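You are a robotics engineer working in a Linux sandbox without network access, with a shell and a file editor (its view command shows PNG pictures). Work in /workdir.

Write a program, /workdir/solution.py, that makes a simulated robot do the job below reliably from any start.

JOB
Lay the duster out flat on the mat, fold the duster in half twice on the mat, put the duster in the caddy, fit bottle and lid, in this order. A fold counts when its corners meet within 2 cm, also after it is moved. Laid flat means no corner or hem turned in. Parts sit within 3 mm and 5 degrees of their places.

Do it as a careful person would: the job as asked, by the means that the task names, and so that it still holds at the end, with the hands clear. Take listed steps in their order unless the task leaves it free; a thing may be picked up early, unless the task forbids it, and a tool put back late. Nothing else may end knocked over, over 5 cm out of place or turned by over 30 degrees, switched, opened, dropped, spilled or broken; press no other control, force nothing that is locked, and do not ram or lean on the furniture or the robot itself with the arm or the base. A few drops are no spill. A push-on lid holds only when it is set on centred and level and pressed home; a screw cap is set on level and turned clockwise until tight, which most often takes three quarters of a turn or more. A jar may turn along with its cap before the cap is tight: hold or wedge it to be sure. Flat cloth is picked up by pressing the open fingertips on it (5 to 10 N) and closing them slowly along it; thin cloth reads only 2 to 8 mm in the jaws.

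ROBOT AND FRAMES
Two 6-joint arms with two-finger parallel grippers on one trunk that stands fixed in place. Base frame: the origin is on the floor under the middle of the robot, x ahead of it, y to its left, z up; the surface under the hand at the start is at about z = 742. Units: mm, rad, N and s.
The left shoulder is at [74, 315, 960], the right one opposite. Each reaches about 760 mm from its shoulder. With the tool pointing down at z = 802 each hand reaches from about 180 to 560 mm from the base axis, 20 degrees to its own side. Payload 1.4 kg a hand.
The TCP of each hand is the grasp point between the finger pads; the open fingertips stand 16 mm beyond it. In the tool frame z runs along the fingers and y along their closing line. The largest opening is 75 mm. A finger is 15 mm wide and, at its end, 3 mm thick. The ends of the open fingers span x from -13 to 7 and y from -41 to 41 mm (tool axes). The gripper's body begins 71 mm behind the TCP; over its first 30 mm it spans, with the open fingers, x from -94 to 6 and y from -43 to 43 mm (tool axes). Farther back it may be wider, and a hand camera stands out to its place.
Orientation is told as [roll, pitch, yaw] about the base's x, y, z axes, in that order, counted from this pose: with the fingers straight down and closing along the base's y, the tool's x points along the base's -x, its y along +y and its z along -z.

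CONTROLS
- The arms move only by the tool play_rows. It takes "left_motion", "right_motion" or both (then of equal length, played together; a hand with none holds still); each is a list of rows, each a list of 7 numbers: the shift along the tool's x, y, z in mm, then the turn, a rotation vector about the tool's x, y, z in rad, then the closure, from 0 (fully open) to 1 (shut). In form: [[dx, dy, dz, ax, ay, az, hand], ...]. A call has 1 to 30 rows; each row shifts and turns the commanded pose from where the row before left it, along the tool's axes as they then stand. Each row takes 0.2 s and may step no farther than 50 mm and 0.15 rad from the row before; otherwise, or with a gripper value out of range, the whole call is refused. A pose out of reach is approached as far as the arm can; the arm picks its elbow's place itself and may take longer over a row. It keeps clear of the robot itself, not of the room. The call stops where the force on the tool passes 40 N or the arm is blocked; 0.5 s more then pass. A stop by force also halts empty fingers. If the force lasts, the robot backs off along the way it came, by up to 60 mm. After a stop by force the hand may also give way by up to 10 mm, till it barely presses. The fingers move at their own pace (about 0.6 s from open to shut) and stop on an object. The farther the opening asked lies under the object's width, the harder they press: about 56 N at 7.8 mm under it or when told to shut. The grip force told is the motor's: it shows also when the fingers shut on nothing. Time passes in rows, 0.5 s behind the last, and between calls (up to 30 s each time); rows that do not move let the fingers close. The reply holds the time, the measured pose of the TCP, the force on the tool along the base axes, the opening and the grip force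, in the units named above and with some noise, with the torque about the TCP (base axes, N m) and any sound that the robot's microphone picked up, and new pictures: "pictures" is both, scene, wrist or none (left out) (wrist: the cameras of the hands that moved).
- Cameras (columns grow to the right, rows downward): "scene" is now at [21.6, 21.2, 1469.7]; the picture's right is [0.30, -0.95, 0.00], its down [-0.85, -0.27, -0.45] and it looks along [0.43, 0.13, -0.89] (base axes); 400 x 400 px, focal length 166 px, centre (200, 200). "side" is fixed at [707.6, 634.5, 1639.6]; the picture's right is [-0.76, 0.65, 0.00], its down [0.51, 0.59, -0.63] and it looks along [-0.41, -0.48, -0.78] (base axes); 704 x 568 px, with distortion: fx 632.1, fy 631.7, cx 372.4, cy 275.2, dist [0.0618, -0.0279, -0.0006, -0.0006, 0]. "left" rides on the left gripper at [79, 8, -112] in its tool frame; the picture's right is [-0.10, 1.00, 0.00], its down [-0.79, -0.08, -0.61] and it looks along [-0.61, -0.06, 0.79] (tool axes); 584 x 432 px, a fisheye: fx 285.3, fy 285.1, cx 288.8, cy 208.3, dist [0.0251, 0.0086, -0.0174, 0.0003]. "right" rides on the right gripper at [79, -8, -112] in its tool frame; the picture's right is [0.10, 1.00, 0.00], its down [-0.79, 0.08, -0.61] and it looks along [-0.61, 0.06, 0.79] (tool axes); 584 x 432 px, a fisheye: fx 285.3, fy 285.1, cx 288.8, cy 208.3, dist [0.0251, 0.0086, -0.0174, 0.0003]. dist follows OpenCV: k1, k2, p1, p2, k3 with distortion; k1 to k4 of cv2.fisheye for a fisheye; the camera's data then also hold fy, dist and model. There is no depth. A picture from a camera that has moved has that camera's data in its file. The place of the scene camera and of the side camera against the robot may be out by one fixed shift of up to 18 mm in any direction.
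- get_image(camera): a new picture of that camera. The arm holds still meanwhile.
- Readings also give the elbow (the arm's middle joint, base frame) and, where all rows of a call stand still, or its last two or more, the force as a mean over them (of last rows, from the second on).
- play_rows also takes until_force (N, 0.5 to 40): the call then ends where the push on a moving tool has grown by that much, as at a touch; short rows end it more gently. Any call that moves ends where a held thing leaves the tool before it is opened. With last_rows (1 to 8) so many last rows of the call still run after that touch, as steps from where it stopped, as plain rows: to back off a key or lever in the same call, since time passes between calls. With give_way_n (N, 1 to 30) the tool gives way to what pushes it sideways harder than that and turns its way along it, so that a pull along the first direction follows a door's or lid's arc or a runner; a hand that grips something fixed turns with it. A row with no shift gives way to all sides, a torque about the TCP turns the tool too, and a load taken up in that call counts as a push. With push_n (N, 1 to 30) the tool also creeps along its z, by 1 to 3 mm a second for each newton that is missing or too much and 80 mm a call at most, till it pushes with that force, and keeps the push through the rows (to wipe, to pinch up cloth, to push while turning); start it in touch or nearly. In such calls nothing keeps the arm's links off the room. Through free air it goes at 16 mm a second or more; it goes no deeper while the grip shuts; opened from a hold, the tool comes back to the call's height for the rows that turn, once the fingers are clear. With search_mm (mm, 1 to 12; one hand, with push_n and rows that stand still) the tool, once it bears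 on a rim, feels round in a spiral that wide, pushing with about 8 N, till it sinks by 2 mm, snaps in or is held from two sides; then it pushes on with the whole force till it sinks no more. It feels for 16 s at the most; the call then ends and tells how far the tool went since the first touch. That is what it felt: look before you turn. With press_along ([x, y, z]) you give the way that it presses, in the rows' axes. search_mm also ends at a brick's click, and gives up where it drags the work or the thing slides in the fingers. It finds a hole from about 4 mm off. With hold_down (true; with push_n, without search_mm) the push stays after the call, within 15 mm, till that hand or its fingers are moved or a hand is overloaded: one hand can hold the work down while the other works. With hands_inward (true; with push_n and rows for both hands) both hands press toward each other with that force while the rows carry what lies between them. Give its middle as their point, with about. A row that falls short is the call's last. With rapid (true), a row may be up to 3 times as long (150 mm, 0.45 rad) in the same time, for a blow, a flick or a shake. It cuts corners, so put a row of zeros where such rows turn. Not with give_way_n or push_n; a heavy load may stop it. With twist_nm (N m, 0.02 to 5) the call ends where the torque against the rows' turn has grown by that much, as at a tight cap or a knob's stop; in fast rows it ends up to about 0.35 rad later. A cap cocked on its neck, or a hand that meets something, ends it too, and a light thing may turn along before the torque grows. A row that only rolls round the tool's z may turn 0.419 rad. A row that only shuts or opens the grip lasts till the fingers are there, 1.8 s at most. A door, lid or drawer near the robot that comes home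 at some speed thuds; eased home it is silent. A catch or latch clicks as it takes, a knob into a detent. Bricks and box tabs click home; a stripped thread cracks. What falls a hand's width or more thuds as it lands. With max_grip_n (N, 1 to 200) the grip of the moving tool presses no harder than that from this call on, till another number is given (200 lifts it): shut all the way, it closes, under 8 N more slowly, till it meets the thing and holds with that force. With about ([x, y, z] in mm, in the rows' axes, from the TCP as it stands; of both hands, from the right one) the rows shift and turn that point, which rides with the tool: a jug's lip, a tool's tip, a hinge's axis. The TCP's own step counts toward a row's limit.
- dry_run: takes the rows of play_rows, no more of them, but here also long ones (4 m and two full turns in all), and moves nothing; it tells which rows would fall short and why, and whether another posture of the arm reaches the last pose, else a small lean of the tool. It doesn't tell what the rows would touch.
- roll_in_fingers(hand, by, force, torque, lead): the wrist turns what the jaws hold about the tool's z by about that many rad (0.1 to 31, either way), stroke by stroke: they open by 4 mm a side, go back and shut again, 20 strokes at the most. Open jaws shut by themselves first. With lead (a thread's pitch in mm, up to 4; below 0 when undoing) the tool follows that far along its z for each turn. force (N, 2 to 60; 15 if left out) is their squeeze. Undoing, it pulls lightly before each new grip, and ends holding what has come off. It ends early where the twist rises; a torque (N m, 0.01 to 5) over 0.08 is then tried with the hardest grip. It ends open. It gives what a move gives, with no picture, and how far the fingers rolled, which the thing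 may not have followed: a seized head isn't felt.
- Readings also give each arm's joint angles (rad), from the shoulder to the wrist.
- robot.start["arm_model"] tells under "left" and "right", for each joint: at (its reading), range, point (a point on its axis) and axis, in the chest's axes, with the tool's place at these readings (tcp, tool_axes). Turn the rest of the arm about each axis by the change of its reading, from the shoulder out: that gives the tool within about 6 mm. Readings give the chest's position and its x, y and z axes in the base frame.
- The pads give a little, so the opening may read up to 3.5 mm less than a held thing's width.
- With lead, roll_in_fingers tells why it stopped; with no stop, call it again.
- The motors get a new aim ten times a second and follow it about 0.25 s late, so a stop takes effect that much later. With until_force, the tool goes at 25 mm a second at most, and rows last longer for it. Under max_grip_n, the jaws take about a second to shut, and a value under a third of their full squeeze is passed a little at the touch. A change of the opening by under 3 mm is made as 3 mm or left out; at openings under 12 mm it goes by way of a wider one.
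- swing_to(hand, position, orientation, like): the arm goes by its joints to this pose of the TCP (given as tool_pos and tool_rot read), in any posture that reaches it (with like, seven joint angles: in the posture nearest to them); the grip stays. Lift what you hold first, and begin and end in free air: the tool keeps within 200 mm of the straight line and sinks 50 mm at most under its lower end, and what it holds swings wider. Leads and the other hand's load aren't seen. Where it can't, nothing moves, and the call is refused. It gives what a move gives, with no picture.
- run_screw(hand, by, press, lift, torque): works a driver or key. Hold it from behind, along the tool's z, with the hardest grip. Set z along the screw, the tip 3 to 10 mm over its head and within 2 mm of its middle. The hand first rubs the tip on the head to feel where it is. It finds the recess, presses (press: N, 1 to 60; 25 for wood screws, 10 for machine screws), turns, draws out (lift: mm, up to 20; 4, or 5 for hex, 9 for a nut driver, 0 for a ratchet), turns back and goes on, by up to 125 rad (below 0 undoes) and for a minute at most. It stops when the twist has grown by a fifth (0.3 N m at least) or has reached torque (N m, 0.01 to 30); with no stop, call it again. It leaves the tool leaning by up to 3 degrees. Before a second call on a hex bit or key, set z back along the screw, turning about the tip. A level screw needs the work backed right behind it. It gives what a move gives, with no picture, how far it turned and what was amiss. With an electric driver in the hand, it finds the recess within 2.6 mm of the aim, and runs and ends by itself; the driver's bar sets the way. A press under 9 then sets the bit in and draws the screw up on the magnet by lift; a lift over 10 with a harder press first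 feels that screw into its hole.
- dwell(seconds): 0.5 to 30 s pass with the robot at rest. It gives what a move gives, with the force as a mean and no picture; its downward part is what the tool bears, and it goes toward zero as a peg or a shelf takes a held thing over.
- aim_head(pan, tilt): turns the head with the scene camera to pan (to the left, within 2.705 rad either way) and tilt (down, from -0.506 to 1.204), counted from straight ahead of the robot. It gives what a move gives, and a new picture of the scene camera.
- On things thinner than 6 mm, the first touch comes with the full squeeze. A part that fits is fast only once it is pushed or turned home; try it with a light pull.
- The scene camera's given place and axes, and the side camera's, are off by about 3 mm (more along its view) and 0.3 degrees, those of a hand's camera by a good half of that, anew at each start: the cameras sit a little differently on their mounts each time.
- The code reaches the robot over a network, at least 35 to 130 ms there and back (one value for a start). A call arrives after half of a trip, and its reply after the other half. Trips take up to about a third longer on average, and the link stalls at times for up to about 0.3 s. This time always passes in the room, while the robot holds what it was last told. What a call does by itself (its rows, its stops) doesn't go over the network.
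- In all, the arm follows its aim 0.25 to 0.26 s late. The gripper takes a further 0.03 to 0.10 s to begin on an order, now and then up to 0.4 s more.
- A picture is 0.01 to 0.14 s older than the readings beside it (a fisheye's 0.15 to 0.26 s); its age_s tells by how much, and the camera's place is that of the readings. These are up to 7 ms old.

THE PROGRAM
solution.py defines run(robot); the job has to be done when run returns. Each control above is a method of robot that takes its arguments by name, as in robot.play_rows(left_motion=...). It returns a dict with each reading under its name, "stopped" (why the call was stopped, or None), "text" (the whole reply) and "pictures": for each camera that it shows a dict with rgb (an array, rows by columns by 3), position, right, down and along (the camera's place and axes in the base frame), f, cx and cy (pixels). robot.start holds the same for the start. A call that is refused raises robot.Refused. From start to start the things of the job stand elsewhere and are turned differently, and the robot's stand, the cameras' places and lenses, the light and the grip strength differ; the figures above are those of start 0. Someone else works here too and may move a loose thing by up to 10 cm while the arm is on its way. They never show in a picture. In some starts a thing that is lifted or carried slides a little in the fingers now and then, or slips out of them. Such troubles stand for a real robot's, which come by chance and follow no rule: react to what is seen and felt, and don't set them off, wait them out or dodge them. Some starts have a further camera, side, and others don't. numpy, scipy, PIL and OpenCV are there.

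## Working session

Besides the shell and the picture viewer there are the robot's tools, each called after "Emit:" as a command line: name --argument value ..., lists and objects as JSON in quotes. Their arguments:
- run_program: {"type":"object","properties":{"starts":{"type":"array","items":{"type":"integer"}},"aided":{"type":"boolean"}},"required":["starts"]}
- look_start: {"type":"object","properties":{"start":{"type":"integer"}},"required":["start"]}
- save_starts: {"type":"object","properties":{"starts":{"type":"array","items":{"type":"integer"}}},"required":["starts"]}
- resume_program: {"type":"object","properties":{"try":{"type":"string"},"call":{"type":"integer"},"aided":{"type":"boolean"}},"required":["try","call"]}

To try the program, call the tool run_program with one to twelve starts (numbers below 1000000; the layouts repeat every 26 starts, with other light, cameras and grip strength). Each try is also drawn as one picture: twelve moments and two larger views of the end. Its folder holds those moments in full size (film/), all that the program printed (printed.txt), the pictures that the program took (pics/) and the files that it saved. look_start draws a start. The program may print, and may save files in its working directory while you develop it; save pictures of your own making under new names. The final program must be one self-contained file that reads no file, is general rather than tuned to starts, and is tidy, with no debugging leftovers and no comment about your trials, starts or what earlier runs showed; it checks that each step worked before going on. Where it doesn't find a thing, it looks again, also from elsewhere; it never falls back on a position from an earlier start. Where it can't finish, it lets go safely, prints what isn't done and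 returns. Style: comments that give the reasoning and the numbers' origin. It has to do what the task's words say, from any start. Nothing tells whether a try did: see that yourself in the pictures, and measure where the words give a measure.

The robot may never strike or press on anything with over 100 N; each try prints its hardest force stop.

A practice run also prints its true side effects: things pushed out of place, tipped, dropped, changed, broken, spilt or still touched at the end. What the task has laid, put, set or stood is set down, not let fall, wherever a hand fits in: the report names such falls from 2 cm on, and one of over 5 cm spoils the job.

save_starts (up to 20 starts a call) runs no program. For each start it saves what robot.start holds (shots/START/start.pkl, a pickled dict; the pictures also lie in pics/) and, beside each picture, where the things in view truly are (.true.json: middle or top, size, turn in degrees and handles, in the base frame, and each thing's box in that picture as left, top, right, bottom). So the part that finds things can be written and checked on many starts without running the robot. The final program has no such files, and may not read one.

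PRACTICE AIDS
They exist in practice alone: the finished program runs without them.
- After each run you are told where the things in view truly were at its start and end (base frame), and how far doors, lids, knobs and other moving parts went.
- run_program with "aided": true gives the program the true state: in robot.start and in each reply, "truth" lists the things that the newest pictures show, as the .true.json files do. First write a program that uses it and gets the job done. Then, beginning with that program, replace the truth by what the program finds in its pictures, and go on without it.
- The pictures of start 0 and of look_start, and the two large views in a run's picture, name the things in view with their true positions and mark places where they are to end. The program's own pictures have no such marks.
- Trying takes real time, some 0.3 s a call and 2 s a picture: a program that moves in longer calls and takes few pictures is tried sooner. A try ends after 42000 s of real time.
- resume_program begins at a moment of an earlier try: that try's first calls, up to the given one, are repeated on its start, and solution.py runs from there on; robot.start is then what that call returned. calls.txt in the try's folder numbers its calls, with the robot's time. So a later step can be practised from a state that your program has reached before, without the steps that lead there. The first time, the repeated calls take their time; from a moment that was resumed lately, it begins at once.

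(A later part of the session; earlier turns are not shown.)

```bash
cd /workdir; cat src/p06_cloth_sight.py src/p04_looking.py; cat src/dev.py
```

```text
# ----------------------------------------------------------------------------
# Seeing the duster
# ----------------------------------------------------------------------------

DUSTER = 295.0          # its side, as it measures when flat
CLOTH_Z = MAT_Z + 2     # where its hems lie


def borders(mask, origin):
    """The outer border of each part of a map: anticlockwise, a point to each mm."""
    contours, _ = cv2.findContours(mask.astype(np.uint8), cv2.RETR_EXTERNAL, cv2.CHAIN_APPROX_NONE)
    for contour in sorted(contours, key=cv2.contourArea, reverse=True):
        if cv2.contourArea(contour) < 300:
            break
        points = ndimage.gaussian_filter1d(contour[:, 0, ::-1] + origin, 1.0, axis=0, mode="wrap")
        if np.sum(cross2(points, np.roll(points, -1, axis=0))) < 0:
            points = points[::-1]
        points = np.vstack([points, points[:1]])
        way = np.r_[0, np.cumsum(np.linalg.norm(np.diff(points, axis=0), axis=1))]
        yield np.c_[tuple(np.interp(np.arange(0, way[-1]), way, points[:, k]) for k in (0, 1))]


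def shading(view, square, cell, z, blur):
    """How much brighter than its surroundings (within `blur` mm) the cloth is over a square, and where there is cloth."""
    grid = np.stack(np.meshgrid(*[np.arange(-square.half, square.half + 0.1, cell)] * 2, indexing="ij"), -1)
    places = square.place(grid.reshape(-1, 2))
    uv = view.project(np.c_[places, np.full(len(places), z)]).reshape(grid.shape).astype(np.float32)
    light, yellow = (cv2.remap(image.astype(np.float32), uv, None, cv2.INTER_LINEAR) for image in (view.smooth[..., :2].sum(2), view.yellowness()))
    light, cloth = np.log(light + 10), ndimage.binary_erosion(yellow > 0.11, iterations=5).astype(np.float32)
    around = cv2.GaussianBlur(light * cloth, (0, 0), blur / cell) / (cv2.GaussianBlur(cloth, (0, 0), blur / cell) + 1e-6)
    return (light - around) * cloth, yellow > 0.11


class Spot:
    """A point of the duster's outline, the way out of the cloth there, and where it was seen from.

    A `raised` one, such as a fold's edge, is placed only roughly by a single picture."""

    def __init__(self, tip, out, eye=None, raised=False):
        self.tip, self.out, self.eye, self.raised = at(tip, CLOTH_Z), out, eye, raised


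class Corner(Spot):
    """A point that juts out of the duster's outline."""

    def __init__(self, border, index, eye):
        steps, ways, feet, self.runs, self.hems = np.arange(1, 200), [], [], [], []
        for side in (1, -1):
            edge = border[(index + side * steps) % len(border)]
            foot, way = edge[4:24].mean(0), unit(edge[14:24].mean(0) - edge[4:14].mean(0))
            straight = (np.abs(cross2(way, edge - foot)) < 2 + 0.08 * steps) & ((edge - foot) @ way > 0.9 * steps - 20)
            self.runs.append(int(np.argmin(np.r_[straight, False])))
            self.hems.append(edge)
            ways.append(way)
            feet.append(foot)
        self.ways = ways    # along its two hems; the cloth is on the first one's left and the second one's right
        self.angle = float(np.arccos(np.clip(ways[0] @ ways[1], -1, 1)))
        super().__init__(border[index], unit([ways[0][1] - ways[1][1], ways[1][0] - ways[0][0]] - ways[0] - ways[1]), eye)
        self.apex = feet[0] + ways[0] * cross2(feet[1] - feet[0], ways[1]) / max(cross2(ways[0], ways[1]), 0.1)
        self.blunt = norm(self.apex - border[index])
        self.creases = 0.0

    def hem_spot(self, hem, distance):
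        edge = self.hems[hem]
        way = unit(edge[distance + 20] - edge[distance - 20])
        return Spot(edge[distance], left_of(way) * (1 if hem else -1), self.eye)

    def rate(self):
        """0 to 1: how much it looks like a true corner that lies free.

        Those are square, sharp, smooth, and their hems run straight for a while.
        A fold that meets a hem looks much the same, but shows a crease or a round tip."""
        square = 0.25 + 0.75 * min(ramp(self.angle, 2.3, 1.75), 0.5 + 0.5 * ramp(self.angle, 0.8, 1.25))
        sharp = 0.3 + 0.7 * ramp(self.blunt * np.sin(self.angle / 2), 5.5, 2.5)
        free = 0.25 + 0.45 * ramp(min(self.runs), 20, 60) + 0.3 * ramp(max(self.runs), 40, 130)
        self.quality = square * sharp * free * (0.45 + 0.55 * ramp(self.creases, 0.05, 0.02))


class Sighting:
    """The duster in one picture, as a map of the mat's plane with 1 mm to a cell."""

    def __init__(self, view, centre, half):
        cells = np.arange(-half, half + 1.0)
        grid = np.stack(np.meshgrid(centre[0] + cells, centre[1] + cells, [CLOTH_Z], indexing="ij"), -1)[:, :, 0]
        uv = view.project(grid).reshape(len(cells), len(cells), 2).astype(np.float32)

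        def mapped(image):
            return cv2.remap(image.astype(np.float32), uv, None, cv2.INTER_LINEAR)

        self.origin, inside = grid[0, 0, :2], view.inside(uv)
        self.cloth = inside & (mapped(view.yellowness()) > 0.11)
        self.hidden = ~inside | (mapped(view.covered & ~view.yellow() & ~view.blue()) > 0.5)
        self.hidden &= ndimage.binary_dilation(ndimage.binary_erosion(self.hidden, iterations=3), iterations=4)
        self.blind = ndimage.binary_dilation(self.hidden, iterations=4)
        self.cloth = ndimage.binary_fill_holes(self.cloth)
        shade = cv2.GaussianBlur(np.log(mapped(view.smooth[..., :2].sum(2)) + 10), (0, 0), 1.5)
        slope = np.hypot(*np.gradient(shade))
        within = ndimage.binary_erosion(self.cloth, iterations=6)
        self.corners = []
        for border in borders(self.cloth, self.origin):
            ahead, behind = np.roll(border, -14, axis=0) - border, border - np.roll(border, 14, axis=0)
            bend = np.arctan2(cross2(behind, ahead), np.sum(behind * ahead, axis=1))
            for index in np.flatnonzero((bend > 0.5) & (bend == ndimage.maximum_filter1d(bend, 25, mode="wrap"))):
                if self.blind[self.cell(border[(index + np.arange(-10, 11)) % len(border)])].any():
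                    continue
                corner = Corner(border, index, view.p)
                near = within & (np.linalg.norm(grid - corner.tip, axis=2) < 42)
                corner.creases = float(np.percentile(slope[near], 95)) if near.any() else 1.0
                corner.rate()
                self.corners.append(corner)

    def cell(self, points):
        index = np.clip(np.round(np.asarray(points)[..., :2] - self.origin).astype(int), 0, len(self.cloth) - 1)
        return index[..., 0], index[..., 1]


def meeting(eyes, points):
    """Where the rays from the eyes through the points pass nearest to each other, and by how much they miss."""
    across = [np.eye(3) - np.outer(*[unit(p - eye)] * 2) for eye, p in zip(eyes, points)]
    spot = np.linalg.solve(sum(across) + 1e-9 * np.eye(3), sum(a @ eye for a, eye in zip(across, eyes)))
    return spot, 2 * max(norm(a @ (spot - eye)) for a, eye in zip(across, eyes))


class Duster:
    """What one or two pictures tell of the duster: outline, area and corners."""

    def __init__(self, views, centre, half=MAT_HALF + 90):
        sightings = [Sighting(view, centre, half) for view in views]
        # A raised part hides some mat behind it, but another piece for each camera.
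        mask = np.any([s.cloth for s in sightings], axis=0) & np.all([s.cloth | s.blind for s in sightings], axis=0)
        parts = blobs(mask, 2500)
        if not parts:
            raise Failed("the duster was not found")
        first, last, self.eye, self.views = sightings[0], sightings[-1], views[0].p, views
        self.border = next(borders(parts[0], first.origin))
        self.spread = parts[0].sum() / DUSTER**2
        self.centre = np.argwhere(parts[0]).mean(0) + first.origin
        self.unseen = int(np.sum(first.blind[first.cell(self.border)] & last.blind[last.cell(self.border)]))
        self.corners, left_over = [], sorted(last.corners if last is not first else [], key=lambda c: -c.quality)
        for corner in sorted(first.corners, key=lambda c: -c.quality):
            for twin in left_over:
                spot, miss = meeting((corner.eye, twin.eye), (corner.tip, twin.tip))
                if miss < 6 and MAT_Z - 10 < spot[2] < MAT_Z + 50 and corner.out @ twin.out > 0.7:
                    left_over.remove(twin)
                    corner.tip, corner.out = spot, unit(corner.out + twin.out)
                    # What stands off the mat mostly has other layers under it.
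                    corner.quality = (corner.quality + twin.quality) / 2 * (0.5 + 0.5 * ramp(spot[2], 775, 752))
                    break
            else:
                corner.quality *= 0.9 if last is first or last.blind[last.cell(corner.tip)] else 0.4
            self.corners.append(corner)
        for corner in left_over:
            corner.quality *= 0.9 if first.blind[first.cell(corner.tip)] else 0.4
        self.corners = [c for c in self.corners + left_over
                        if np.linalg.norm(self.border - c.tip[:2], axis=1).min() < 22]
        self.corners.sort(key=lambda c: -c.quality)

    def rectangle(self, way):
        """The rectangle that its outline follows best, with its first axis nearest to this direction."""
        centre, size, angle = cv2.minAreaRect(self.border.astype(np.float32))
        turns = int(np.round(wrap(heading(way) - np.radians(angle)) / (np.pi / 2)))
        first = np.r_[centre, np.radians(angle) + turns * np.pi / 2, np.roll(size, turns) / 2]
        x = least_squares(lambda x: Square(x[:2], x[2], x[3:]).outside(self.border), first,
                          loss="soft_l1", f_scale=2, x_scale=[1, 1, 0.01, 1, 1]).x
        return Square(x[:2], x[2], x[3:])

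    def tips(self, box):
        """The points of its outline that reach farthest toward the corners of this rectangle."""
        return np.array([self.border[np.argmax(self.border @ way)] for way in Square((0, 0), box.yaw, 1).corners()])

    def quad(self, box):
        """Where its sides meet near the corners of this rectangle; a tip that curls up doesn't count."""
        local, corners = box.local(self.border), []
        for signs in Square((0, 0), 0, 1).corners():
            inside, rows, offsets = box.half - local * signs, [], []
            for axis in (0, 1):
                edge = inside[(inside[:, 1 - axis] > 20) & (inside[:, 1 - axis] < 75) & (inside[:, axis] < 18)]
                slope, offset = np.polyfit(edge[:, 1 - axis], edge[:, axis], 1) if len(edge) > 20 else (0, 0)
                # Hems wave, so only half of the slope is trusted to go on.
                rows.append(np.roll((1, -slope / 2), axis))
                offsets.append(offset + slope / 2 * 47)
            corners.append(box.place(signs * (box.half - np.linalg.solve(rows, offsets))))
        return np.array(corners)

    def grain(self, box):
        """How many times stronger its ripples run from this rectangle's near left to its far right than the other way."""
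        x, y = np.meshgrid(*[np.sqrt(2) * np.arange(-32, 33)] * 2, indexing="ij")     # along the diagonals, for cells of 2 mm
        ripple = np.exp(-((x - y) / 25)**2 / 2 - ((x + y) / 3)**2 / 2) * (((x + y) / 3)**2 - 1)
        shades = [np.clip(shading(view, Square(box.centre, box.yaw, DUSTER / 2), 2, CLOTH_Z, 12)[0], -0.04, 0.04) for view in self.views]
        one, other = (sum(cv2.filter2D(shade, -1, kernel, borderType=cv2.BORDER_CONSTANT).std() for shade in shades)
                      for kernel in (ripple, ripple[::-1]))
        return one / other

    def bulge(self, a, b):
        """How far the outline strays from the straight line between two of its points."""
        i, j = sorted(int(np.argmin(np.linalg.norm(self.border - p[:2], axis=1))) for p in (a, b))
        arcs = self.border[i:j + 1], np.vstack([self.border[j:], self.border[:i + 1]])
        return min(float(np.abs(cross2(unit((b - a)[:2]), arc - a[:2])).max()) for arc in arcs)


# ----------------------------------------------------------------------------
# Looking
# ----------------------------------------------------------------------------

def scene_view(rig, target):
    """A picture from the head, turned to the target."""
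    pan = np.clip(heading(target), -2.7, 2.7)
    tilt = np.clip(np.arctan2(1470 - MAT_Z, norm(target[:2]) - 20), 0, 1.2)   # the head is at z = 1470
    return View(rig.take(rig.robot.aim_head(pan=float(pan), tilt=float(tilt)))["pictures"]["scene"])


def find_mat(view):
    """The mat in a picture from the head, or None."""
    for part in blobs(view.blue(), 300):
        points = view.on_plane(np.argwhere(part)[:, ::-1], MAT_Z)[:, :2]
        centre, size, angle = cv2.minAreaRect(points.astype(np.float32))
        if np.abs(np.array(size) / (2 * MAT_HALF) - 1).max() > 0.15:
            continue
        border = view.on_plane(mat_border(view), MAT_Z)
        first = np.r_[centre, wrap(np.radians(angle), np.pi / 2)]
        border = border[np.abs(Square(first[:2], first[2], MAT_HALF).outside(border)) < 25]
        if len(border) > 60:
            fit = least_squares(lambda x: Square(x[:2], x[2], MAT_HALF).outside(border), first,
                                loss="soft_l1", f_scale=3, x_scale=[1, 1, 0.005]).x
            return Square(fit[:2], fit[2], MAT_HALF)
    return None


def viewpoint(rig, hand, points, distance, unlike=(), divide=None, wish=-UP):
    """A pose from which the hand's camera sees these points past its shut fingers, looking about along `wish`.

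    With `divide`, the arm keeps to its own side of that y, for the other's sake."""
    offset, mount = hand_camera(hand)
    points, now = np.reshape(points, (-1, 3)), rig.angles(hand)
    centre, best = points.mean(0), (np.inf, None)
    home, rng = bearing(hand, centre), rig.chance
    for _ in range(5000):
        rot = turn(rng.uniform(-0.2, 1.0) * at(along(home - np.pi / 2), 0)) @ \
            facing(home + rng.uniform(-2.0, 2.0), rng.uniform(-0.7, 0.3))
        sight = rot @ mount @ unit([rng.uniform(-0.6, 0.6), rng.uniform(-0.5, -0.1), 1])
        eye = centre - sight * distance * rng.uniform(0.85, 1.2)
        p = eye - rot @ offset
        if sight @ wish < 0.7 or (p + TIP * rot[:, 2])[2] < MAT_Z + 55 or not reaches(hand, p, rot):
            continue
        c = (points - eye) @ rot @ mount
        radius = np.hypot(c[:, 0], c[:, 1]) + 1e-9
        uv = (289, 208) + 285 * c[:, :2] * (np.arctan2(radius, c[:, 2]) / radius)[:, None]
        seen = (uv[:, 1] > 12) & (np.hypot(*(uv - (289, 208)).T) < 275) & ~behind_gripper(uv, 0)
        q = inverse(hand, p, rot)[0]
        cost = 8 * (1 - seen.mean()) + 3 * (1 - sight @ wish) + abs(norm(eye - centre) / distance - 1)
        cost += 0.1 * np.abs(q - now).max() + sum(max(0.0, 1.5 - norm(eye - v.p) / 100) for v in unlike)
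        if cost >= best[0]:
            continue
        shape = balls(hand, q)
        if divide is None:
            apart = gap(shape, balls(OTHER[hand], rig.angles(OTHER[hand])))
        else:
            apart = 2 * (SIDE[hand] * (shape[:, 1] - divide) - shape[:, 3]).min()
        if apart > 30 and rig.room_gap(hand, q) > 20:
            best = cost, (p, rot)
    if best[1] is None:
        raise Failed("the %s hand finds no place to look from" % hand)
    return best[1]


def park(rig, hands, still=0):
    goals = {hand: rest_stance(hand) for hand in hands
             if norm(rig.arms[hand].goal[0] - rest_stance(hand).pose(hand)[0]) > 1}
    if goals:
        rig.swing(goals, still)


def look_at(rig, hands, points, distance, unlike=(), wish=-UP):
    """Moves these empty hands to good viewpoints and takes a picture with each."""
    divide = float(np.clip(np.mean(points, axis=0)[1], -20, 80)) if len(hands) == 2 else None
    poses = {hand: viewpoint(rig, hand, points, distance, unlike, divide, wish) for hand in hands}
    for hand in hands:
        rig.arms[hand].closure = 1.0
    rig.swing(poses, still=3)
    return [rig.look(hand) for hand in hands]


def spread_over(square, z, count=5):
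    grid = np.linspace(-1, 1, count)
    return np.array([at(square.place(square.half * np.array([a, b])), z) for a in grid for b in grid])


def leaflet_boxes(mat, foot):
    """The leaflet stands 50 mm or more behind the job's things; it is 265 mm high and leans back by 30 degrees."""
    return {"leaflet up to %d" % top: (Square(mat.place((foot + behind + 500, 0)), mat.yaw, 500), top)
            for behind, top in ((40, 780.0), (64, 830.0), (92, 1010.0))}


def calibrate(rig):
    """Finds the mat, then lets each hand see it from several sides until its pictures hold no surprise."""
    park(rig, SIDE, still=1)
    for target in ((430, 50), (430, 300), (430, -250), (700, 0)):
        rig.mat = find_mat(scene_view(rig, np.array(target, float)))
        if rig.mat is not None:
            break
    else:
        raise Failed("the mat was not found")
    # Until the things are found, the hands keep above the tallest of them, the bottle.
    rig.room = {"things": (Square(rig.mat.centre, 0, 2000), 846.0), **leaflet_boxes(rig.mat, MAT_HALF)}
    seen, agreed = [], dict.fromkeys(SIDE, 0)
    for _ in range(6):
        seen = seen[-4:] + look_at(rig, SIDE, spread_over(rig.mat, MAT_Z), 430, unlike=seen)
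        for hand, view in zip(SIDE, seen[-2:]):
            if view.support < 100 or (agreed[hand] and norm(view.surprise[:3]) > 16):
                rig.arms[hand].calibration, agreed[hand] = Calibration(hand), 0
            else:
                agreed[hand] += 1
        if min(agreed.values()) >= 2:
            break
    else:
        raise Failed("the hands do not see the mat's edges")
    # The head's camera may be out by 18 mm. That now shows as a shift of both arms'
    # bases; moving the mat instead keeps the sums about reach right.
    shift = np.mean([arm.calibration.mean[24:26] for arm in rig.arms.values()], axis=0)
    rig.mat.centre -= shift
    for arm in rig.arms.values():
        arm.calibration.mean[24:26] -= shift
        arm.goal = arm.pose()


# ---- development only ----
import pickle, os, time
DEV = dict(views=[], truth=None, t=0, calls=0, log=[], rig=None)
def say(*a):
    s = ' '.join(np.array2string(np.asarray(x), precision=1, suppress_small=True) if isinstance(x, np.ndarray) else ('%.2f' % x if isinstance(x, float) else str(x)) for x in a)
    with open('dev.txt', 'a') as f: f.write('[%d %.0fs] %s\n' % (DEV['calls'], DEV['t'], s))
class TimeUp(BaseException): pass
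class Spy:
    def __init__(s, robot): s.r = robot; s.start = robot.start; s.Refused = robot.Refused; DEV['truth'] = robot.start.get('truth')
    def __getattr__(s, n):
        f = getattr(s.r, n)
        def g(**k):
            if DEV['t'] > DEV.get('limit', 1e9): raise TimeUp()
            r = f(**k); DEV['calls'] += 1; DEV['t'] = r.get('t', DEV['t'])
            if r.get('truth'):
                old = {t['name'] + ('T' if 'top' in t else ''): t for t in DEV['truth'] or []}
                old.update({t['name'] + ('T' if 'top' in t else ''): t for t in r['truth']}); DEV['truth'] = list(old.values())
            if r.get('stopped'): say('STOPPED', r['stopped'], '|', r.get('text','')[:0])
            if 'sound' in r.get('text', '') or 'heard' in r.get('text', ''): say('SOUND', [l for l in r['text'].split('\n') if 'sound' in l or 'heard' in l])
            return r
        return g
def truth(name, top=False):
    for t in DEV['truth'] or []:
        if t['name'] == name and ('top' in t) == top: return t
def keep(view, label=''):
    d = {k: (np.packbits(v) if k == 'covered' else v) for k, v in view.__dict__.items() if k not in ('smooth', 'share', 'rgb')}
    os.makedirs('views', exist_ok=True); n = len(DEV['views']); DEV['views'].append(0)
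    cv2.imwrite('views/%03d.png' % n, view.rgb[:, :, ::-1])
    pickle.dump((d, label, DEV['truth'], DEV['calls'], DEV['rig'] and DEV['rig'].mat and DEV['rig'].mat.__dict__), open('views/%03d.pkl' % n, 'wb'))
    du = truth('duster')
    say('view', n, label, getattr(view, 'hand', ''), getattr(view, 'support', ''), *([view.surprise * [1, 1, 1, 57, 57, 57]] if hasattr(view, 'surprise') else []), *([np.array(du['own_corners']).astype(int).tolist(), du['lies_open']] if du else []))
    return view
_look = Rig.look
def _look2(self, hand, *a, **k):
    DEV['rig'] = self
    import sys
    v=_look(self, hand, *a, **k); v.hand=hand; v.width=self.arms[hand].width
    return keep(v, sys._getframe(1).f_code.co_name.replace('<listcomp>','look_at'))
Rig.look = _look2
def side_view(rig, label='side'):
    if 'side' in rig.robot.start['pictures'] or DEV.get('side'): return keep(View(rig.robot.get_image(camera='side')['pictures']['side']), label)
def _flat(o):
    if isinstance(o, Spy): return None
    if type(o).__name__ in globals() and hasattr(o, '__dict__'): return ('__obj__', type(o).__name__, _flat(o.__dict__))
    if isinstance(o, dict): return {k: _flat(v) for k, v in o.items()}
    if isinstance(o, (list, tuple)): return type(o)(_flat(v) for v in o)
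    return o
def _unflat(o):
    if isinstance(o, tuple) and len(o) == 3 and isinstance(o[0], str) and o[0] == '__obj__':
        x = object.__new__(globals()[o[1]]); x.__dict__.update(_unflat(o[2])); return x
    if isinstance(o, dict): return {k: _unflat(v) for k, v in o.items()}
    if isinstance(o, (list, tuple)): return type(o)(_unflat(v) for v in o)
    return o
def save_state(obj, name):
    pickle.dump((_flat(obj), DEV['truth']), open('state_%s.pkl' % name, 'wb')); say('STATE', name)
def load_state(path, robot):
    obj, DEV['truth'] = pickle.load(open(path, 'rb')); obj = _unflat(obj); getattr(obj, 'rig', obj).robot = robot; getattr(obj, 'rig', obj).chance = np.random.default_rng(0); return obj
try: DEV['var']=int(os.getcwd().split('start')[-1].split('_')[0])
except Exception: DEV['var']=0
def offset(rig):
    return at(rig.mat.centre-np.array(truth('mat',True)['top'][:2]),0)
def own(rig):
    return np.array(truth('duster')['own_corners'])+offset(rig)
def dev_pinch(rig,grips,shifts):
    for h,g in grips.items():
        c=g.spot or Spot(g.stance.tips,None); d=np.linalg.norm(own(rig)[:,:2]-c.tip[:2]-shifts[h][:2],axis=1) if truth('duster') else np.zeros(1)
        say('PINCH',h,type(c).__name__,c.tip,'q',float(getattr(c,'quality',0)),'angle',float(getattr(c,'angle',0)),'own',int(d.argmin()),float(d.min()),'bite',g.bite,'draw',g.draw,'cost',float(g.cost),'yaw',int(np.degrees(wrap(g.stance.yaw))),'pitch',g.stance.pitch,'shift',shifts[h],'err',rig.arms[h].tips()-g.stance.tips-shifts[h],'F',rig.arms[h].force)
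def dev_look(rig,hands,label):
    if not DEV.get('looks',1): return
    for h in hands:
        v=View(rig.robot.get_image(camera=h)['pictures'][h]); a=rig.arms[h]; a.calibration.correct(v,a.read,a.q,a.lag(),None); v.hand=h; v.width=a.width
        keep(v,label); say('  tips',h,a.tips(),'w',a.width)
    if label in ('hang','draped','carried','inside','tent','shaken','unshaken') and not side_view(rig,label+'_side'):
        keep(View(rig.robot.get_image(camera='scene')['pictures']['scene']),label+'_scene')
def gaps(rig):
    c=own(rig); return np.array([np.linalg.norm(c[i]-c[j]) for i,j in ((0,1),(1,2),(2,3),(3,0),(0,2),(1,3))])
def dev_fold(rig,duster,box,stray):
    if 'plan' in DEV and box.half.max()<110 and rig.mat.outside(box.centre)<0: dev_at(DEV['plan'],'after',[])
    say('FOLD size',2*box.half,'at',box.centre,'yaw',box.yaw,'stray',float(stray.min()),float(stray.max()),'spread',duster.spread,*(['gaps',gaps(rig),'top',truth('duster')['top_z'],'open',truth('duster')['lies_open']] if truth('duster') else []))
def dev_part(rig,hand,part):
    rig.look(hand,learn=False); dev_parts(rig)
def dev_parts(rig):
    if truth('caddy'):
        c=Square(truth('caddy',True)['top'],np.radians(truth('caddy',True)['yaw']+90),0)
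        say('  TRUE', *[x for n in ('polish bottle','caddy lid') for x in (n,c.local(truth(n)['centre']),truth(n)['foot_top_z'],truth(n)['yaw'],truth(n)['tilt'])],'caddy',truth('caddy')['centre'],truth('caddy')['yaw'])
def dev_round(rig,duster):
    n=DEV['round']=DEV.get('round',-1)+1
    du=truth('duster')
    say('ROUND',n,'spread',duster.spread,*(['true',du['lies_open'],'top',du['top_z'],'gaps',gaps(rig)] if du else []),'unseen',duster.unseen,[round(float(c.quality),2) for c in duster.corners[:4]])

def dev_at(p,label,hands,*more):
    rig=p.rig; dev_look(rig,hands,'near')
    if label in ('lifted','top','laid') and DEV.get('looks',1): side_view(rig,label+'_side')
    if not truth('duster'): return
    loc=lambda c: np.c_[(c[...,:2]-p.origin)@p.way,(c[...,:2]-p.origin)@p.across,c[...,2]-MAT_Z].round().astype(int).tolist()
    if label=='before': DEV['ids']=np.argsort(own(rig)[:,:2]@p.way); DEV['plan']=p
    ids=DEV['ids']; a,b=rig.arms[p.first],rig.arms[p.second]
    say('AT',label,'moving',ids[:2].tolist(),loc(own(rig)[ids[:2]]),'static',loc(own(rig)[ids[2:]]),'A',loc(a.tips()[None]),'B',loc(b.tips()[None]),'w',a.width,b.width,'F',(a.force.round().tolist(),b.force.round().tolist()) if label in('top','laid') else '',*[loc(m[None]) if isinstance(m,np.ndarray) and m.shape==(3,) else m for m in more])
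def dev_packet(rig,box,label,hands):
    dev_look(rig,hands,'near')
    if DEV.get('looks',1) and label!='carried': side_view(rig,label+'_side') or hands or dev_look(rig,['right'],'near')
    if truth('duster'):
        c=own(rig); tips=rig.arms['right'].tips()
        if label=='before': DEV['order']=np.argsort(c[:,2]); DEV['hand']=np.sign(cross2(box.axes[0],c.mean(0)[:2]-box.centre))
        u=box.axes[0] if label in ('before','held','after') else along(heading(tips-c.mean(0))+DEV['hand']*0.55)
        d=c[DEV['order']]-c[DEV['order'][0]]
        say('PK',label,'(short,inward,z)',np.c_[d[:,:2]@u,-DEV['hand']*d[:,:2]@left_of(u),d[:,2]].round().astype(int).tolist()[1:],'at',c.mean(0),'max',gaps(rig).max(),'head',heading(u),'tips',tips,'w',rig.arms['right'].width)

DEV['V']={}
def dev_pk(rig, label, hands, u):
    dev_look(rig, hands, 'near')
    if DEV.get('looks',1): side_view(rig, label + '_side')
    if not truth('duster'): return
    c = own(rig)
    if label == 'before': DEV['order'] = np.argsort(c[:, 2])
    d = c[DEV['order']] - c[DEV['order'][0]]
    say('PK', label, '(along,left,z)', np.c_[d[:, :2] @ u, d[:, :2] @ left_of(u), d[:, 2]].round().astype(int).tolist()[1:], 'at', at(rig.caddy.local(c.mean(0)), c[:, 2].mean()), 'max', gaps(rig).max(), 'open', truth('duster')['lies_open'], 'top', truth('duster')['top_z'], 'tips', rig.arms['right'].tips(), 'w', rig.arms['right'].width)
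```

```bash
cd /workdir; cat src/p08_opening.py
```

```text
# ----------------------------------------------------------------------------
# Opening the duster out
# ----------------------------------------------------------------------------

def work_square(rig):
    """Where the duster is laid out: well on the mat, and as near both arms as that allows."""
    return Square(rig.floor.nearest((410, 0), DUSTER / 2 + 22), rig.floor.yaw, DUSTER / 2)


def shake(rig, hands):
    """Flaps the hanging duster to and fro; folds that only friction keeps fall open."""
    beats = [(-35, 70), (35, 0), (-35, 70), (35, 0), (-35, 70), (0, 0)]
    rig.follow([poses_of(rig.shifted(hands, at(ahead * rig.floor.axes[0], up))) for ahead, up in np.repeat(beats, 2, axis=0)],
               still=4, rapid=True)


def draw_out(rig, hand):
    """Lifts the duster by one hand and trails it across the mat, ending low and still holding it."""
    floor, stance = rig.floor, rig.arms[hand].stance
    near, wide = max(floor.local(np.array([310.0, 0.0]))[0], -150), SIDE[hand] * (floor.half[1] - 30)
    start, end, middle = floor.place((near + 150, -wide)), floor.place((near, wide)), work_square(rig).centre
    park(rig, [OTHER[hand]])

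    def over(place, height, yaw, most=1.8, pitch=0.0):
        return {hand: Stance(at(place, MAT_Z + height), wrist_yaw(hand, place, yaw, most), pitch)}

    # It is lifted over the middle of the mat, where a slip does no harm. Its diagonal is 417 mm.
    rig.line((over((stance.tips[:2] + middle) / 2, max(200, stance.tips[2] - MAT_Z), stance.yaw), 35), (over(middle, 425, stance.yaw, 0.8), 40))
    if hand in holding(rig):
        shake(rig, [hand])
        back = heading(start - end)
        rig.line((over(start, 425, back, 0.3), 40), still=1)
        # At the end the hand leans away from the duster, to make room for the other.
        rig.line((over(start + 100 * unit(end - start), 385, back, 0.5), 30), (over(end, 70, back, 1.0, 0.6), 30))


class Spreading(TwoHands):
    """The way in which both hands, from these stances, lift the duster, stretch it and lay it down.

    `overhang` tells how far the held hem is beyond each hand's jaws."""

    TOP = DUSTER + 20

    def __init__(self, rig, stances, body, grips=None):
        super().__init__(stances)
        self.rig, self.floor = rig, rig.floor
        self.twist = wrap(self.floor.yaw + np.pi / 2 - self.line)
        # The held hem is drawn away from the robot or toward it, whichever keeps the same
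        # face up: turning the duster over would twist the corners in the jaws.
        self.way = 1 if cross2(along(self.line), body - self.middle) > -25 else -1
        self.overhang = dict.fromkeys(SIDE, 20.0)
        if grips:
            out = -self.way * left_of(unit((grips["left"].spot.tip - grips["right"].spot.tip)[:2]))
            self.overhang = {hand: np.clip(grip.overhang(out), 10, 62) for hand, grip in grips.items()}
        beyond = np.mean([*self.overhang.values()])
        # Along the mat: the duster ends 22 mm inside its edge, or where the hands can still stand upright.
        # A run of 400 mm drags the free hem 100 mm, as far as the arms' reach and the leaflet allow.
        origin = self.floor.local(np.zeros(2))[0]
        edge = self.floor.half[0] - 22
        self.end = self.way * np.clip(self.way * (origin + 395) + 130, DUSTER - edge - beyond, edge - beyond)
        self.start = np.clip(self.end - 400 * self.way, origin + 200, min(self.floor.half[0] + 15, origin + 720))
        self.hang = np.clip(self.start, origin + 300, origin + 480)
        self.length = DUSTER - beyond

    def over(self, middle, height, twist, width):
        """Hands that are near each other lean apart."""
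        inward = -0.6 * ramp(width, 280, 170) * along(self.line + twist)
        return {hand: stance.swung(SIDE[hand] * inward) for hand, stance in super().over(middle, height, twist, width).items()}

    def hold_at(self, ahead, height, width):
        """The hold so far along the mat; a wide one moves toward the mat's middle."""
        play = max(self.floor.half[1] - 30 - max(width, DUSTER) / 2, 0)
        middle = self.floor.place((ahead, np.clip(self.floor.local(np.zeros(2))[1], -play, play)))
        return self.over(middle, height, self.twist, width)

    def lift(self):
        width = max(self.width - 12, min(self.width, 220), 160)
        top = self.hold_at(self.hang, self.TOP, width)
        centre = (top["left"].tips + top["right"].tips)[:2] / 2
        return [(self.over(self.middle + (centre - self.middle) * share, height, share * self.twist, width), 35)
                for share, height in ((0.1, 120), (0.4, 220), (0.8, 290))] + [(top, 35)]

    def landing(self, width):
        """The stances at the end, and how far the hands must turn against the duster to have them."""
        ends, cost = self.hold_at(self.end, 3, width), 0.0
        for hand, stance in ends.items():
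            stance = stance.moved(at(self.way * (DUSTER - self.length - self.overhang[hand]) * self.floor.axes[0], 0))
            found = stances_at(self.rig, hand, stance.tips, [stance.yaw], [stance.pitch] if width < 220 else PITCHES)
            ends[hand] = found[0][1] if found else stance
            cost += abs(wrap(ends[hand].yaw - bearing(hand, stance.tips)) - self.yaw(hand, stance.tips, self.twist)) + (not found)
        if self.rig.stance_gap(ends) < 0:
            return self.hold_at(self.end, 5, width), cost + 1
        return ends, cost

    def is_clear(self):
        return all(self.rig.stance_gap(stances) > -8 for stances in straight(self.stances, self.lift()))

    def stretch(self):
        """Parts the hands until the soft arms stay behind their command, and tells the width.

        While it is less than a hem's, they pull harder: a fold may be all that holds."""
        arms = self.rig.arms
        width = norm(arms["left"].stance.tips - arms["right"].stance.tips)
        while width < DUSTER * np.sqrt(2) and len(holding(self.rig)) == 2:
            width += 22
            self.rig.line((self.hold_at(self.hang, self.TOP, width), 12), still=1)
            reached = norm(arms["left"].tips() - arms["right"].tips())
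            if width - reached > (13 if reached > 245 else 32):
                return max(reached - (4 if reached > 245 else 10), 150)
        return width

    def run(self):
        """Ends on the mat, still holding, and tells how wide the hold is."""
        rig, way = self.rig, self.way
        rig.line(*self.lift())
        width = self.stretch()
        if len(holding(rig)) < 2:
            return 0
        ends, cost = self.landing(width)
        back, out = at(-way * self.floor.axes[0], 0), at(self.floor.axes[1], 0)
        flap = max(DUSTER - self.length - 21, 20)    # what hangs over in front, beyond the top of the pinched loop
        say('lay way', way, 'start', float(self.start), 'end', float(self.end), 'twist', self.twist, 'width', width, 'overhang', np.array([*self.overhang.values()]), 'cost', float(cost)) #DEV

        def near_end(behind, height, inward=0.0):
            return {hand: s.moved(behind * back + height * UP - inward * SIDE[hand] * out) for hand, s in ends.items()}

        # The free hem meets the mat while the hands move on, so it trails instead of curling under.
        # For the same reason the hands back up as the held hem comes down.
        rig.line((self.hold_at(self.start, self.length + 20, width), 30),
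                 (self.hold_at(self.start + 120 * way, self.length - 45, width), 26),
                 (near_end(0, flap + 22), 30), (near_end(0, flap - 6), 10), (near_end(0.8 * flap, 2, 2), 6))
        return width


def best_pair(rig, duster, least, pinched):
    """Grips for both hands on what is most likely one hem, or None if no pair is worth `least`.

    Once the duster lies fairly open, only a hem of full length has both its corners free. The
    corners that were `pinched` last are better left to hang and trail, which smooths them."""
    pairs, fairly_open = [], ramp(duster.spread, 0.55, 0.7)
    for i, a in enumerate(duster.corners[:5]):
        for b in duster.corners[i + 1:9]:
            length = norm(a.tip - b.tip)
            worth = a.quality * (0.35 + 0.65 * ramp(b.quality, 0, 0.8))
            worth *= 0.3 + 0.7 * ramp(duster.bulge(a.tip, b.tip), 30, 12)
            worth *= 0.15 + 0.85 * ramp(length, 170 + 65 * fairly_open, 265 + 18 * fairly_open) * ramp(length, 330, 307)
            worth *= (1 - 0.15 * fairly_open) ** sum(norm(c.tip[:2] - place[:2]) < 75 for c in (a, b) for place in pinched)
            if worth > least and 200 < length < 370:
                pairs += [(worth, a, b), (worth, b, a)]
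    best = least, None
    for worth, left, right in sorted(pairs, key=lambda p: -p[0]):
        if worth <= best[0] or left.tip[1] < right.tip[1] - 110:
            continue
        choices = [{"left": a, "right": b} for a in spot_grips(rig, "left", left, toward=(right.tip - left.tip)[:2])[:7]
                   for b in spot_grips(rig, "right", right, toward=(left.tip - right.tip)[:2])[:7]]
        for grips in sorted(choices, key=lambda grips: grips["left"].cost + grips["right"].cost)[:18]:
            spreading = Spreading(rig, {hand: grip.shut() for hand, grip in grips.items()}, duster.centre, grips)
            value = worth * np.exp(-0.1 * (grips["left"].cost + grips["right"].cost) - 0.06 * abs(spreading.twist))
            if value > best[0]:
                value *= np.exp(-0.25 * spreading.landing(260)[1])
            if value > best[0] and grips_gap(rig, grips) > 0 and spreading.is_clear():
                best = value, grips
    say('pair', best[0], least) #DEV
    return best[1]


def best_first_grip(rig, duster, hem):
    """One hand's grip on the likeliest corner, or on its longer hem; the hand on the mat's side trails it out more easily."""
    best = 0.0, None
    for corner in duster.corners[:6]:
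        longer = int(np.argmax(corner.runs))
        spot = corner.hem_spot(longer, min(corner.runs[longer] - 25, 110)) if hem and corner.runs[longer] > 75 else corner
        for hand in SIDE:
            for grip in spot_grips(rig, hand, spot)[:1]:
                value = corner.quality * np.exp(-0.25 * grip.cost + SIDE[hand] * (rig.mat.centre[1] - 40) / 500)
                best = max(best, (value, {hand: grip}), key=lambda b: b[0])
    return best[1]


def best_second_grip(rig, hand, duster, trailed):
    """The free hand's grip on the duster that the other holds: the held corner's neighbour, if that shows.

    Once it has been `trailed` out, the opposite corner is at its far end. That gives two stacked triangles,
    and so brings out the neighbours. If the duster is still a lump, its far end will do, as the stretch opens it."""
    held, best = rig.arms[OTHER[hand]].stance, (0.0, None)
    end = duster.border[np.argmax(np.linalg.norm(duster.border - held.tips[:2], axis=1))]
    spots = [(0.1 if trailed else 0.03, Spot(end, unit(end - held.tips[:2]), duster.eye))]
    for corner in duster.corners[:8]:
        length = norm(corner.tip - held.tips)
        if length > 335:
            spots.append((0.3 + corner.quality if trailed else 0.1 * corner.quality, corner))
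        elif length > 130:
            neighbour = ramp(length, 215, 245) * ramp(length, 305, 280)
            spots.append((corner.quality * (0.2 + 0.4 * ramp(length, 130, 205) + 1.6 * neighbour), corner))
    for worth, spot in sorted(spots, key=lambda s: -s[0]):
        for grip in spot_grips(rig, hand, spot)[:8] if worth > best[0] else []:
            spreading = Spreading(rig, {hand: grip.shut(), OTHER[hand]: held}, duster.centre)
            if grips_gap(rig, {hand: grip}) > 0 and spreading.is_clear():
                best = max(best, (worth * np.exp(-0.15 * grip.cost), {hand: grip}), key=lambda b: b[0])
                break
    say('second', best[0], [(round(float(w), 2), int(norm(s.tip - held.tips))) for w, s in spots]) #DEV
    return best[1]


def fetch(rig):
    """Finds the duster in the caddy or anywhere on the table, and trails it back onto the mat."""
    def finder(view, place):
        try:
            duster = Duster([view], place.centre, 230)
        except Failed:
            return None
        return duster if rig.mat.local(duster.centre)[0] < MAT_HALF else None   # the leaflet shows a duster too

    duster = search(rig, "duster", finder, [Square(rig.caddy.centre, 0, 150)] + table_places(rig, -1))
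    others = [box for name, (box, _) in rig.room.items() if name not in ("caddy", "lid")]
    contour = duster.border.astype(np.float32)

    def worth(place):
        """Well inside its outline, and clear of the caddy's walls and the other things."""
        clear = min(abs(rig.caddy.outside(place)), *(box.distance(place) for box in others))
        return min(cv2.pointPolygonTest(contour, place, True), 30) + min(clear, 55) - 0.02 * norm(place - duster.centre)

    place = np.array(max(product(*np.linspace(contour.min(0), contour.max(0), 21).T), key=worth), float)
    hand = "left" if place[1] > 0 else "right"
    park(rig, [OTHER[hand]])
    grip = Grip(None, Stance(at(place, MAT_Z + 3), bearing(hand, place)), 44, np.zeros(2), 0)
    if pinch(rig, {hand: grip}):
        rig.line(({hand: rig.arms[hand].stance.raised_to(MAT_Z + 380)}, 30))
        draw_out(rig, hand)
        set_down(rig)


def spread_once(rig, duster, stuck, pinched):
    """One round of opening the duster out. Every round tends to free more of its hem and corners."""
    best = duster.corners[0].quality if duster.corners else 0
    least = max(best * (0.2 - 0.17 * ramp(duster.spread, 0.4, 0.8)), 0.02)
    grips = None if stuck else best_pair(rig, duster, least, pinched)
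    if grips is None:
        grips = best_first_grip(rig, duster, hem=stuck % 2 == 0 and stuck > 0)
        if grips is None:
            raise Failed("no corner of the duster is in reach")
        park(rig, [hand for hand in SIDE if hand not in grips])
    trailed = len(take_hold(rig, grips)) == 1
    if trailed:
        draw_out(rig, holding(rig)[0])
    for last in (False, False, True):
        if len(holding(rig)) == 1:
            free, grips = OTHER[holding(rig)[0]], None
            duster = survey(rig, [free], Square(work_square(rig).place((-20, 30 * SIDE[free])), 0, 150), 380)
            second, trailed = duster and best_second_grip(rig, free, duster, trailed), False
            if second:
                take_hold(rig, second)
        if len(holding(rig)) < 2:
            break
        width = Spreading(rig, {hand: arm.stance for hand, arm in rig.arms.items()}, duster.centre, grips).run()
        if len(holding(rig)) < 2:
            break
        if last or width < DUSTER - 8:
            let_go(rig, SIDE)
            break
        # Held wider than a hem, it lies as two stacked triangles, and their tip is next to both held corners.
        free = min(SIDE, key=lambda hand: getattr(rig.arms[hand].grip.spot, "quality", 0) - (rig.arms[hand].width > 2.9))
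        say('diagonal', width, 'free', free) #DEV
        let_go(rig, [free])
        rig.line(({OTHER[free]: rig.arms[OTHER[free]].stance.moved(15 * UP).swung(-0.3 * SIDE[OTHER[free]] * rig.floor.axes[1])}, 10))
    # With one hand left on it, it is trailed out and set down rather than dropped.
    for hand in holding(rig):
        if rig.arms[hand].stance.tips[2] > MAT_Z + 100:
            draw_out(rig, hand)
    set_down(rig)


class Hem:
    """One of the four sides of a duster that lies roughly square, between its outline's farthest points."""

    def __init__(self, duster, tips, corners):
        a, b, c, d = tips
        self.ends, self.way, self.lack = (a, b), unit(b - a), DUSTER - norm(b - a)
        self.out, self.bulge = -left_of(self.way), duster.bulge(a, b)
        self.slack = DUSTER - (norm(c - b) + norm(a - d)) / 2   # what the duster lacks behind this hem
        self.flaw, self.cut = max(self.lack, self.bulge), 0.0
        # A tip may keep a slight curl however it is pressed. Where the hems' lines meet is then the better measure.
        if duster.spread > 0.955:
            line = Square(corners[:2].mean(0), heading(corners[1] - corners[0]), (norm(corners[1] - corners[0]) / 2, 60))
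            points = np.abs(line.local(duster.border))
            self.flaw = max(DUSTER - 2 * line.half[0], points[np.all(points < line.half - (25, 0), axis=1), 1].max())
            self.cut = max(np.linalg.norm(duster.border - corner, axis=1).min() for corner in corners[:2])


def hems_of(duster, mat):
    box = duster.rectangle(mat.axes[0])
    return [Hem(duster, *(np.roll(points, -index, axis=0) for points in (duster.tips(box), duster.quad(box)))) for index in range(4)]


def iron(rig, hem, outward):
    """Shut fingertips press on both corners of a hem, drag it outward and then pull it taut.

    That draws out ridges and pleats, and makes none of its own, as a pinch would. They then dab
    their way out over the corners, which flattens a tip that curls up.
    Where a corner is out of reach, that hand takes a point of the hem further in."""
    outward, lack = np.clip(rig.floor.room(hem.ends, hem.out) - 16, 0, outward), np.clip(hem.lack, 0, 70)
    # It is also drawn sideways if an end is off the mat, or would be once it is taut.
    rooms = [rig.floor.room(hem.ends, apart) - 12 - lack / 2 for apart in (-hem.way, hem.way)]
    aside = (np.clip(-rooms[0], 0, max(rooms[1], 0)) - np.clip(-rooms[1], 0, max(rooms[0], 0))) * hem.way
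    for insets in sorted(product((11, 55, 100), repeat=2), key=sum)[:6]:
        strokes = [Stroke(at(end - inset * apart - 11 * hem.out, MAT_Z + 2),
                          [outward * hem.out + aside + 5 * apart, 6 * hem.out + (14 + lack / 2) * apart], [7.5 * (hem.out + apart)] * 2)
                   for end, apart, inset in zip(hem.ends, (-hem.way, hem.way), insets)]
        plan = plan_strokes(rig, SIDE, strokes)
        if plan:
            say('IRON', *hem.ends, 'lack', hem.lack, 'bulge', hem.bulge, 'slack', float(hem.slack), 'outward', float(outward), 'aside', aside, 'insets', insets) #DEV
            make_strokes(rig, plan, 4, 0.6)
            return True
    say('IRON', *hem.ends, 'lack', hem.lack, 'cost inf') #DEV
    return False


def spin(rig, duster):
    """Two shut fingertips turn the flat duster left by a quarter turn; False if they have no room.

    They stand on its far left and near right, and keep that diagonal taut, which draws the ripples across it flat."""
    box, shares = duster.rectangle(rig.floor.axes[0]), np.linspace(0, 1, 13)
    twist = wrap(rig.floor.yaw + np.pi / 2 - box.yaw) + 0.05     # the fingertips slip a little
    pivot = rig.floor.place((rig.floor.local(rig.mat.centre)[0], 0))    # the free corners would catch on the mat's edge

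    def over(share, radius, facing):
        angle, middle = box.yaw + share * twist, box.centre + ramp(share, 0, 0.3) * (pivot - box.centre)
        places = {hand: middle + side * (radius + 6 * share) * along(angle + np.pi / 4) for hand, side in SIDE.items()}
        return {hand: Stance(at(place, MAT_Z + 2), (share - 0.5) * twist + SIDE[hand] * facing) for hand, place in places.items()}

    choices = [*product((165, 145, 125), (0.2, -0.1, 0.5))]
    cost, index = easiest(rig, [((165 - radius) / 100 + abs(facing - 0.2) / 2, *(over(share, radius, facing) for share in shares[::3]))
                                for radius, facing in choices])
    say('SPIN', box.centre, 'twist', twist, 'cost', float(cost), choices[index]) #DEV
    if cost > 2.5:
        return False
    first, *path = (over(share, *choices[index]) for share in shares)
    touch_down(rig, first, 4)
    commands = {hand: [] for hand in SIDE}
    for stances in straight(first, [(stances, 7) for stances in path]):
        apart = unit(stances["left"].tips - stances["right"].tips)
        for hand, arm in rig.arms.items():
            way, arm.stance = unit(stances[hand].tips - arm.stance.tips), stances[hand]
            commands[hand].append((arm.pushing(arm.stance.pose(hand), 4 * (0.6 * way + 0.15 * SIDE[hand] * apart - UP)), 1.0))
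    rig.play(commands, still=1)
    say('spun', *[x for h, a in rig.arms.items() for x in (h, 'err', a.tips() - a.stance.tips, 'F', a.force)]) #DEV
    rig.stay(SIDE)
    rise(rig, SIDE)
    return True


class Opener:
    """Chooses the next step toward a flat duster, and remembers what has been tried."""

    def __init__(self, rig):
        self.rig = rig
        self.before, self.ironed_from, self.stuck = 0.0, 0.0, 0   # its spread before the last lift and the last ironing
        self.pinched, self.ironed = [], []     # where the hands last held it; the ways it has been ironed since
        self.askew, self.spun = False, False   # since then: whether its grain was seen to lie wrong, and has been turned

    def hems_to_iron(self, duster):
        """The hem that was held comes first, as the slack lies there; then the worst of the others.

        Each corner is ironed once at least. A hem is ironed twice only where little is left to do."""
        hems = hems_of(duster, self.rig.mat)
        if duster.spread < 0.8 or max(max(hem.lack, 1.5 * hem.bulge) for hem in hems) > 95 or len(self.ironed) >= 4 + 2 * (duster.spread > 0.93):
            return
        if self.ironed and duster.spread < min(self.ironed_from + 0.015, 0.91):    # what is left are turned-in parts, which only lifting frees
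            return
        for hem in hems:
            hem.done = sum(hem.out @ way > 0.7 for way in self.ironed)
            hem.held = bool(self.pinched) and hem.out @ unit(np.mean(self.pinched, axis=0)[:2] - duster.centre) > 0.7
            # It is to lie on the mat, and no farther off than the hands can reach to fold it.
            hem.off = max(8 - self.rig.floor.room(duster.border, -hem.out), (hem.out[0] < -0.7) * (duster.centre[0] - 500))
        for index, hem in enumerate(hems):
            hem.fresh = (not hem.done) * ((not hems[index - 1].done) + (not hems[index - 3].done))   # corners not yet ironed
            if hem.held and not hem.done:
                yield hem, max(hem.slack + 12, hem.off + 10, 15)
        for hem in sorted(hems, key=lambda hem: 15 * hem.done - 1.5 * hem.flaw - 4 * hem.fresh):
            flawed = hem.flaw > 7 or hem.cut > 13 or hem.off > 4 or self.rig.mat.outside(np.array(hem.ends)).max() > -3
            if (flawed and hem.done <= (duster.spread > 0.93)) or hem.fresh == max(1, *(other.fresh for other in hems)):
                yield hem, max(hem.bulge + 8, hem.off + 10)

    def is_flat(self, duster):
        """The least that can turn in is 21 mm of the weave: that cuts 15 mm off a corner, or 20 off a side.

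        Less than that are ripples. Those are ironed out too, as long as that promises to help."""
        hems, mat = hems_of(duster, self.rig.mat), self.rig.mat
        say('flat?', 'flaw', np.array([h.flaw for h in hems]), 'cut', np.array([h.cut for h in hems]), 'out', float(mat.outside(duster.border).max()), 'yaw', heading(hems[0].way)) #DEV
        return (not duster.unseen and duster.spread > 0.962 and mat.outside(duster.border).max() < 2
                and all(max(hem.flaw, hem.cut) < 13 for hem in hems) and not any(self.hems_to_iron(duster)))

    def is_done(self, duster):
        """The weave gives along one diagonal, and its ripples run that way. Unless that is from near right to far left,
        the second fold shears the layers apart. Light and grain alone make the one look up to 1.3 times the other."""
        if duster.spread > 0.88 and not self.spun:
            self.askew |= duster.grain(duster.rectangle(self.rig.floor.axes[0])) > 1.33
        if duster.spread > 0.88: say('GRAIN', float(duster.grain(duster.rectangle(self.rig.floor.axes[0]))), self.askew, *(['p%d' % (np.prod((own(self.rig)[2] - own(self.rig)[0])[:2]) > 0)] if truth('duster') else [])) #DEV
        return not self.askew and self.is_flat(duster)

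    def step(self, duster):
        if self.askew and self.is_flat(duster):
            self.askew, self.spun = False, True
            if spin(self.rig, duster):
                ways = [hem.out for hem in hems_of(duster, self.rig.mat) if any(hem.out @ way > 0.7 for way in self.ironed)]
                self.pinched, self.ironed, self.ironed_from = [], [left_of(way) for way in ways], 0.0
            return
        for hem, outward in self.hems_to_iron(duster):
            self.ironed.append(hem.out)
            self.ironed_from = 0.0
            if iron(self.rig, hem, outward):
                self.ironed_from = duster.spread
                return
        if self.is_flat(duster):    # what was left to iron is out of reach
            return
        # A round that opened nothing would only repeat itself: two layers were pinched as one.
        failed = duster.spread < min(self.before + 0.03, 0.62) or (abs(duster.spread - self.before) < 0.004 and duster.spread < 0.9)
        self.stuck, self.before, self.ironed = self.stuck + failed, 0.0 if failed else duster.spread, []
        self.askew = self.spun = False
        spread_once(self.rig, duster, self.stuck * failed, self.pinched)
        self.pinched = [arm.tips() for arm in self.rig.arms.values()]
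```

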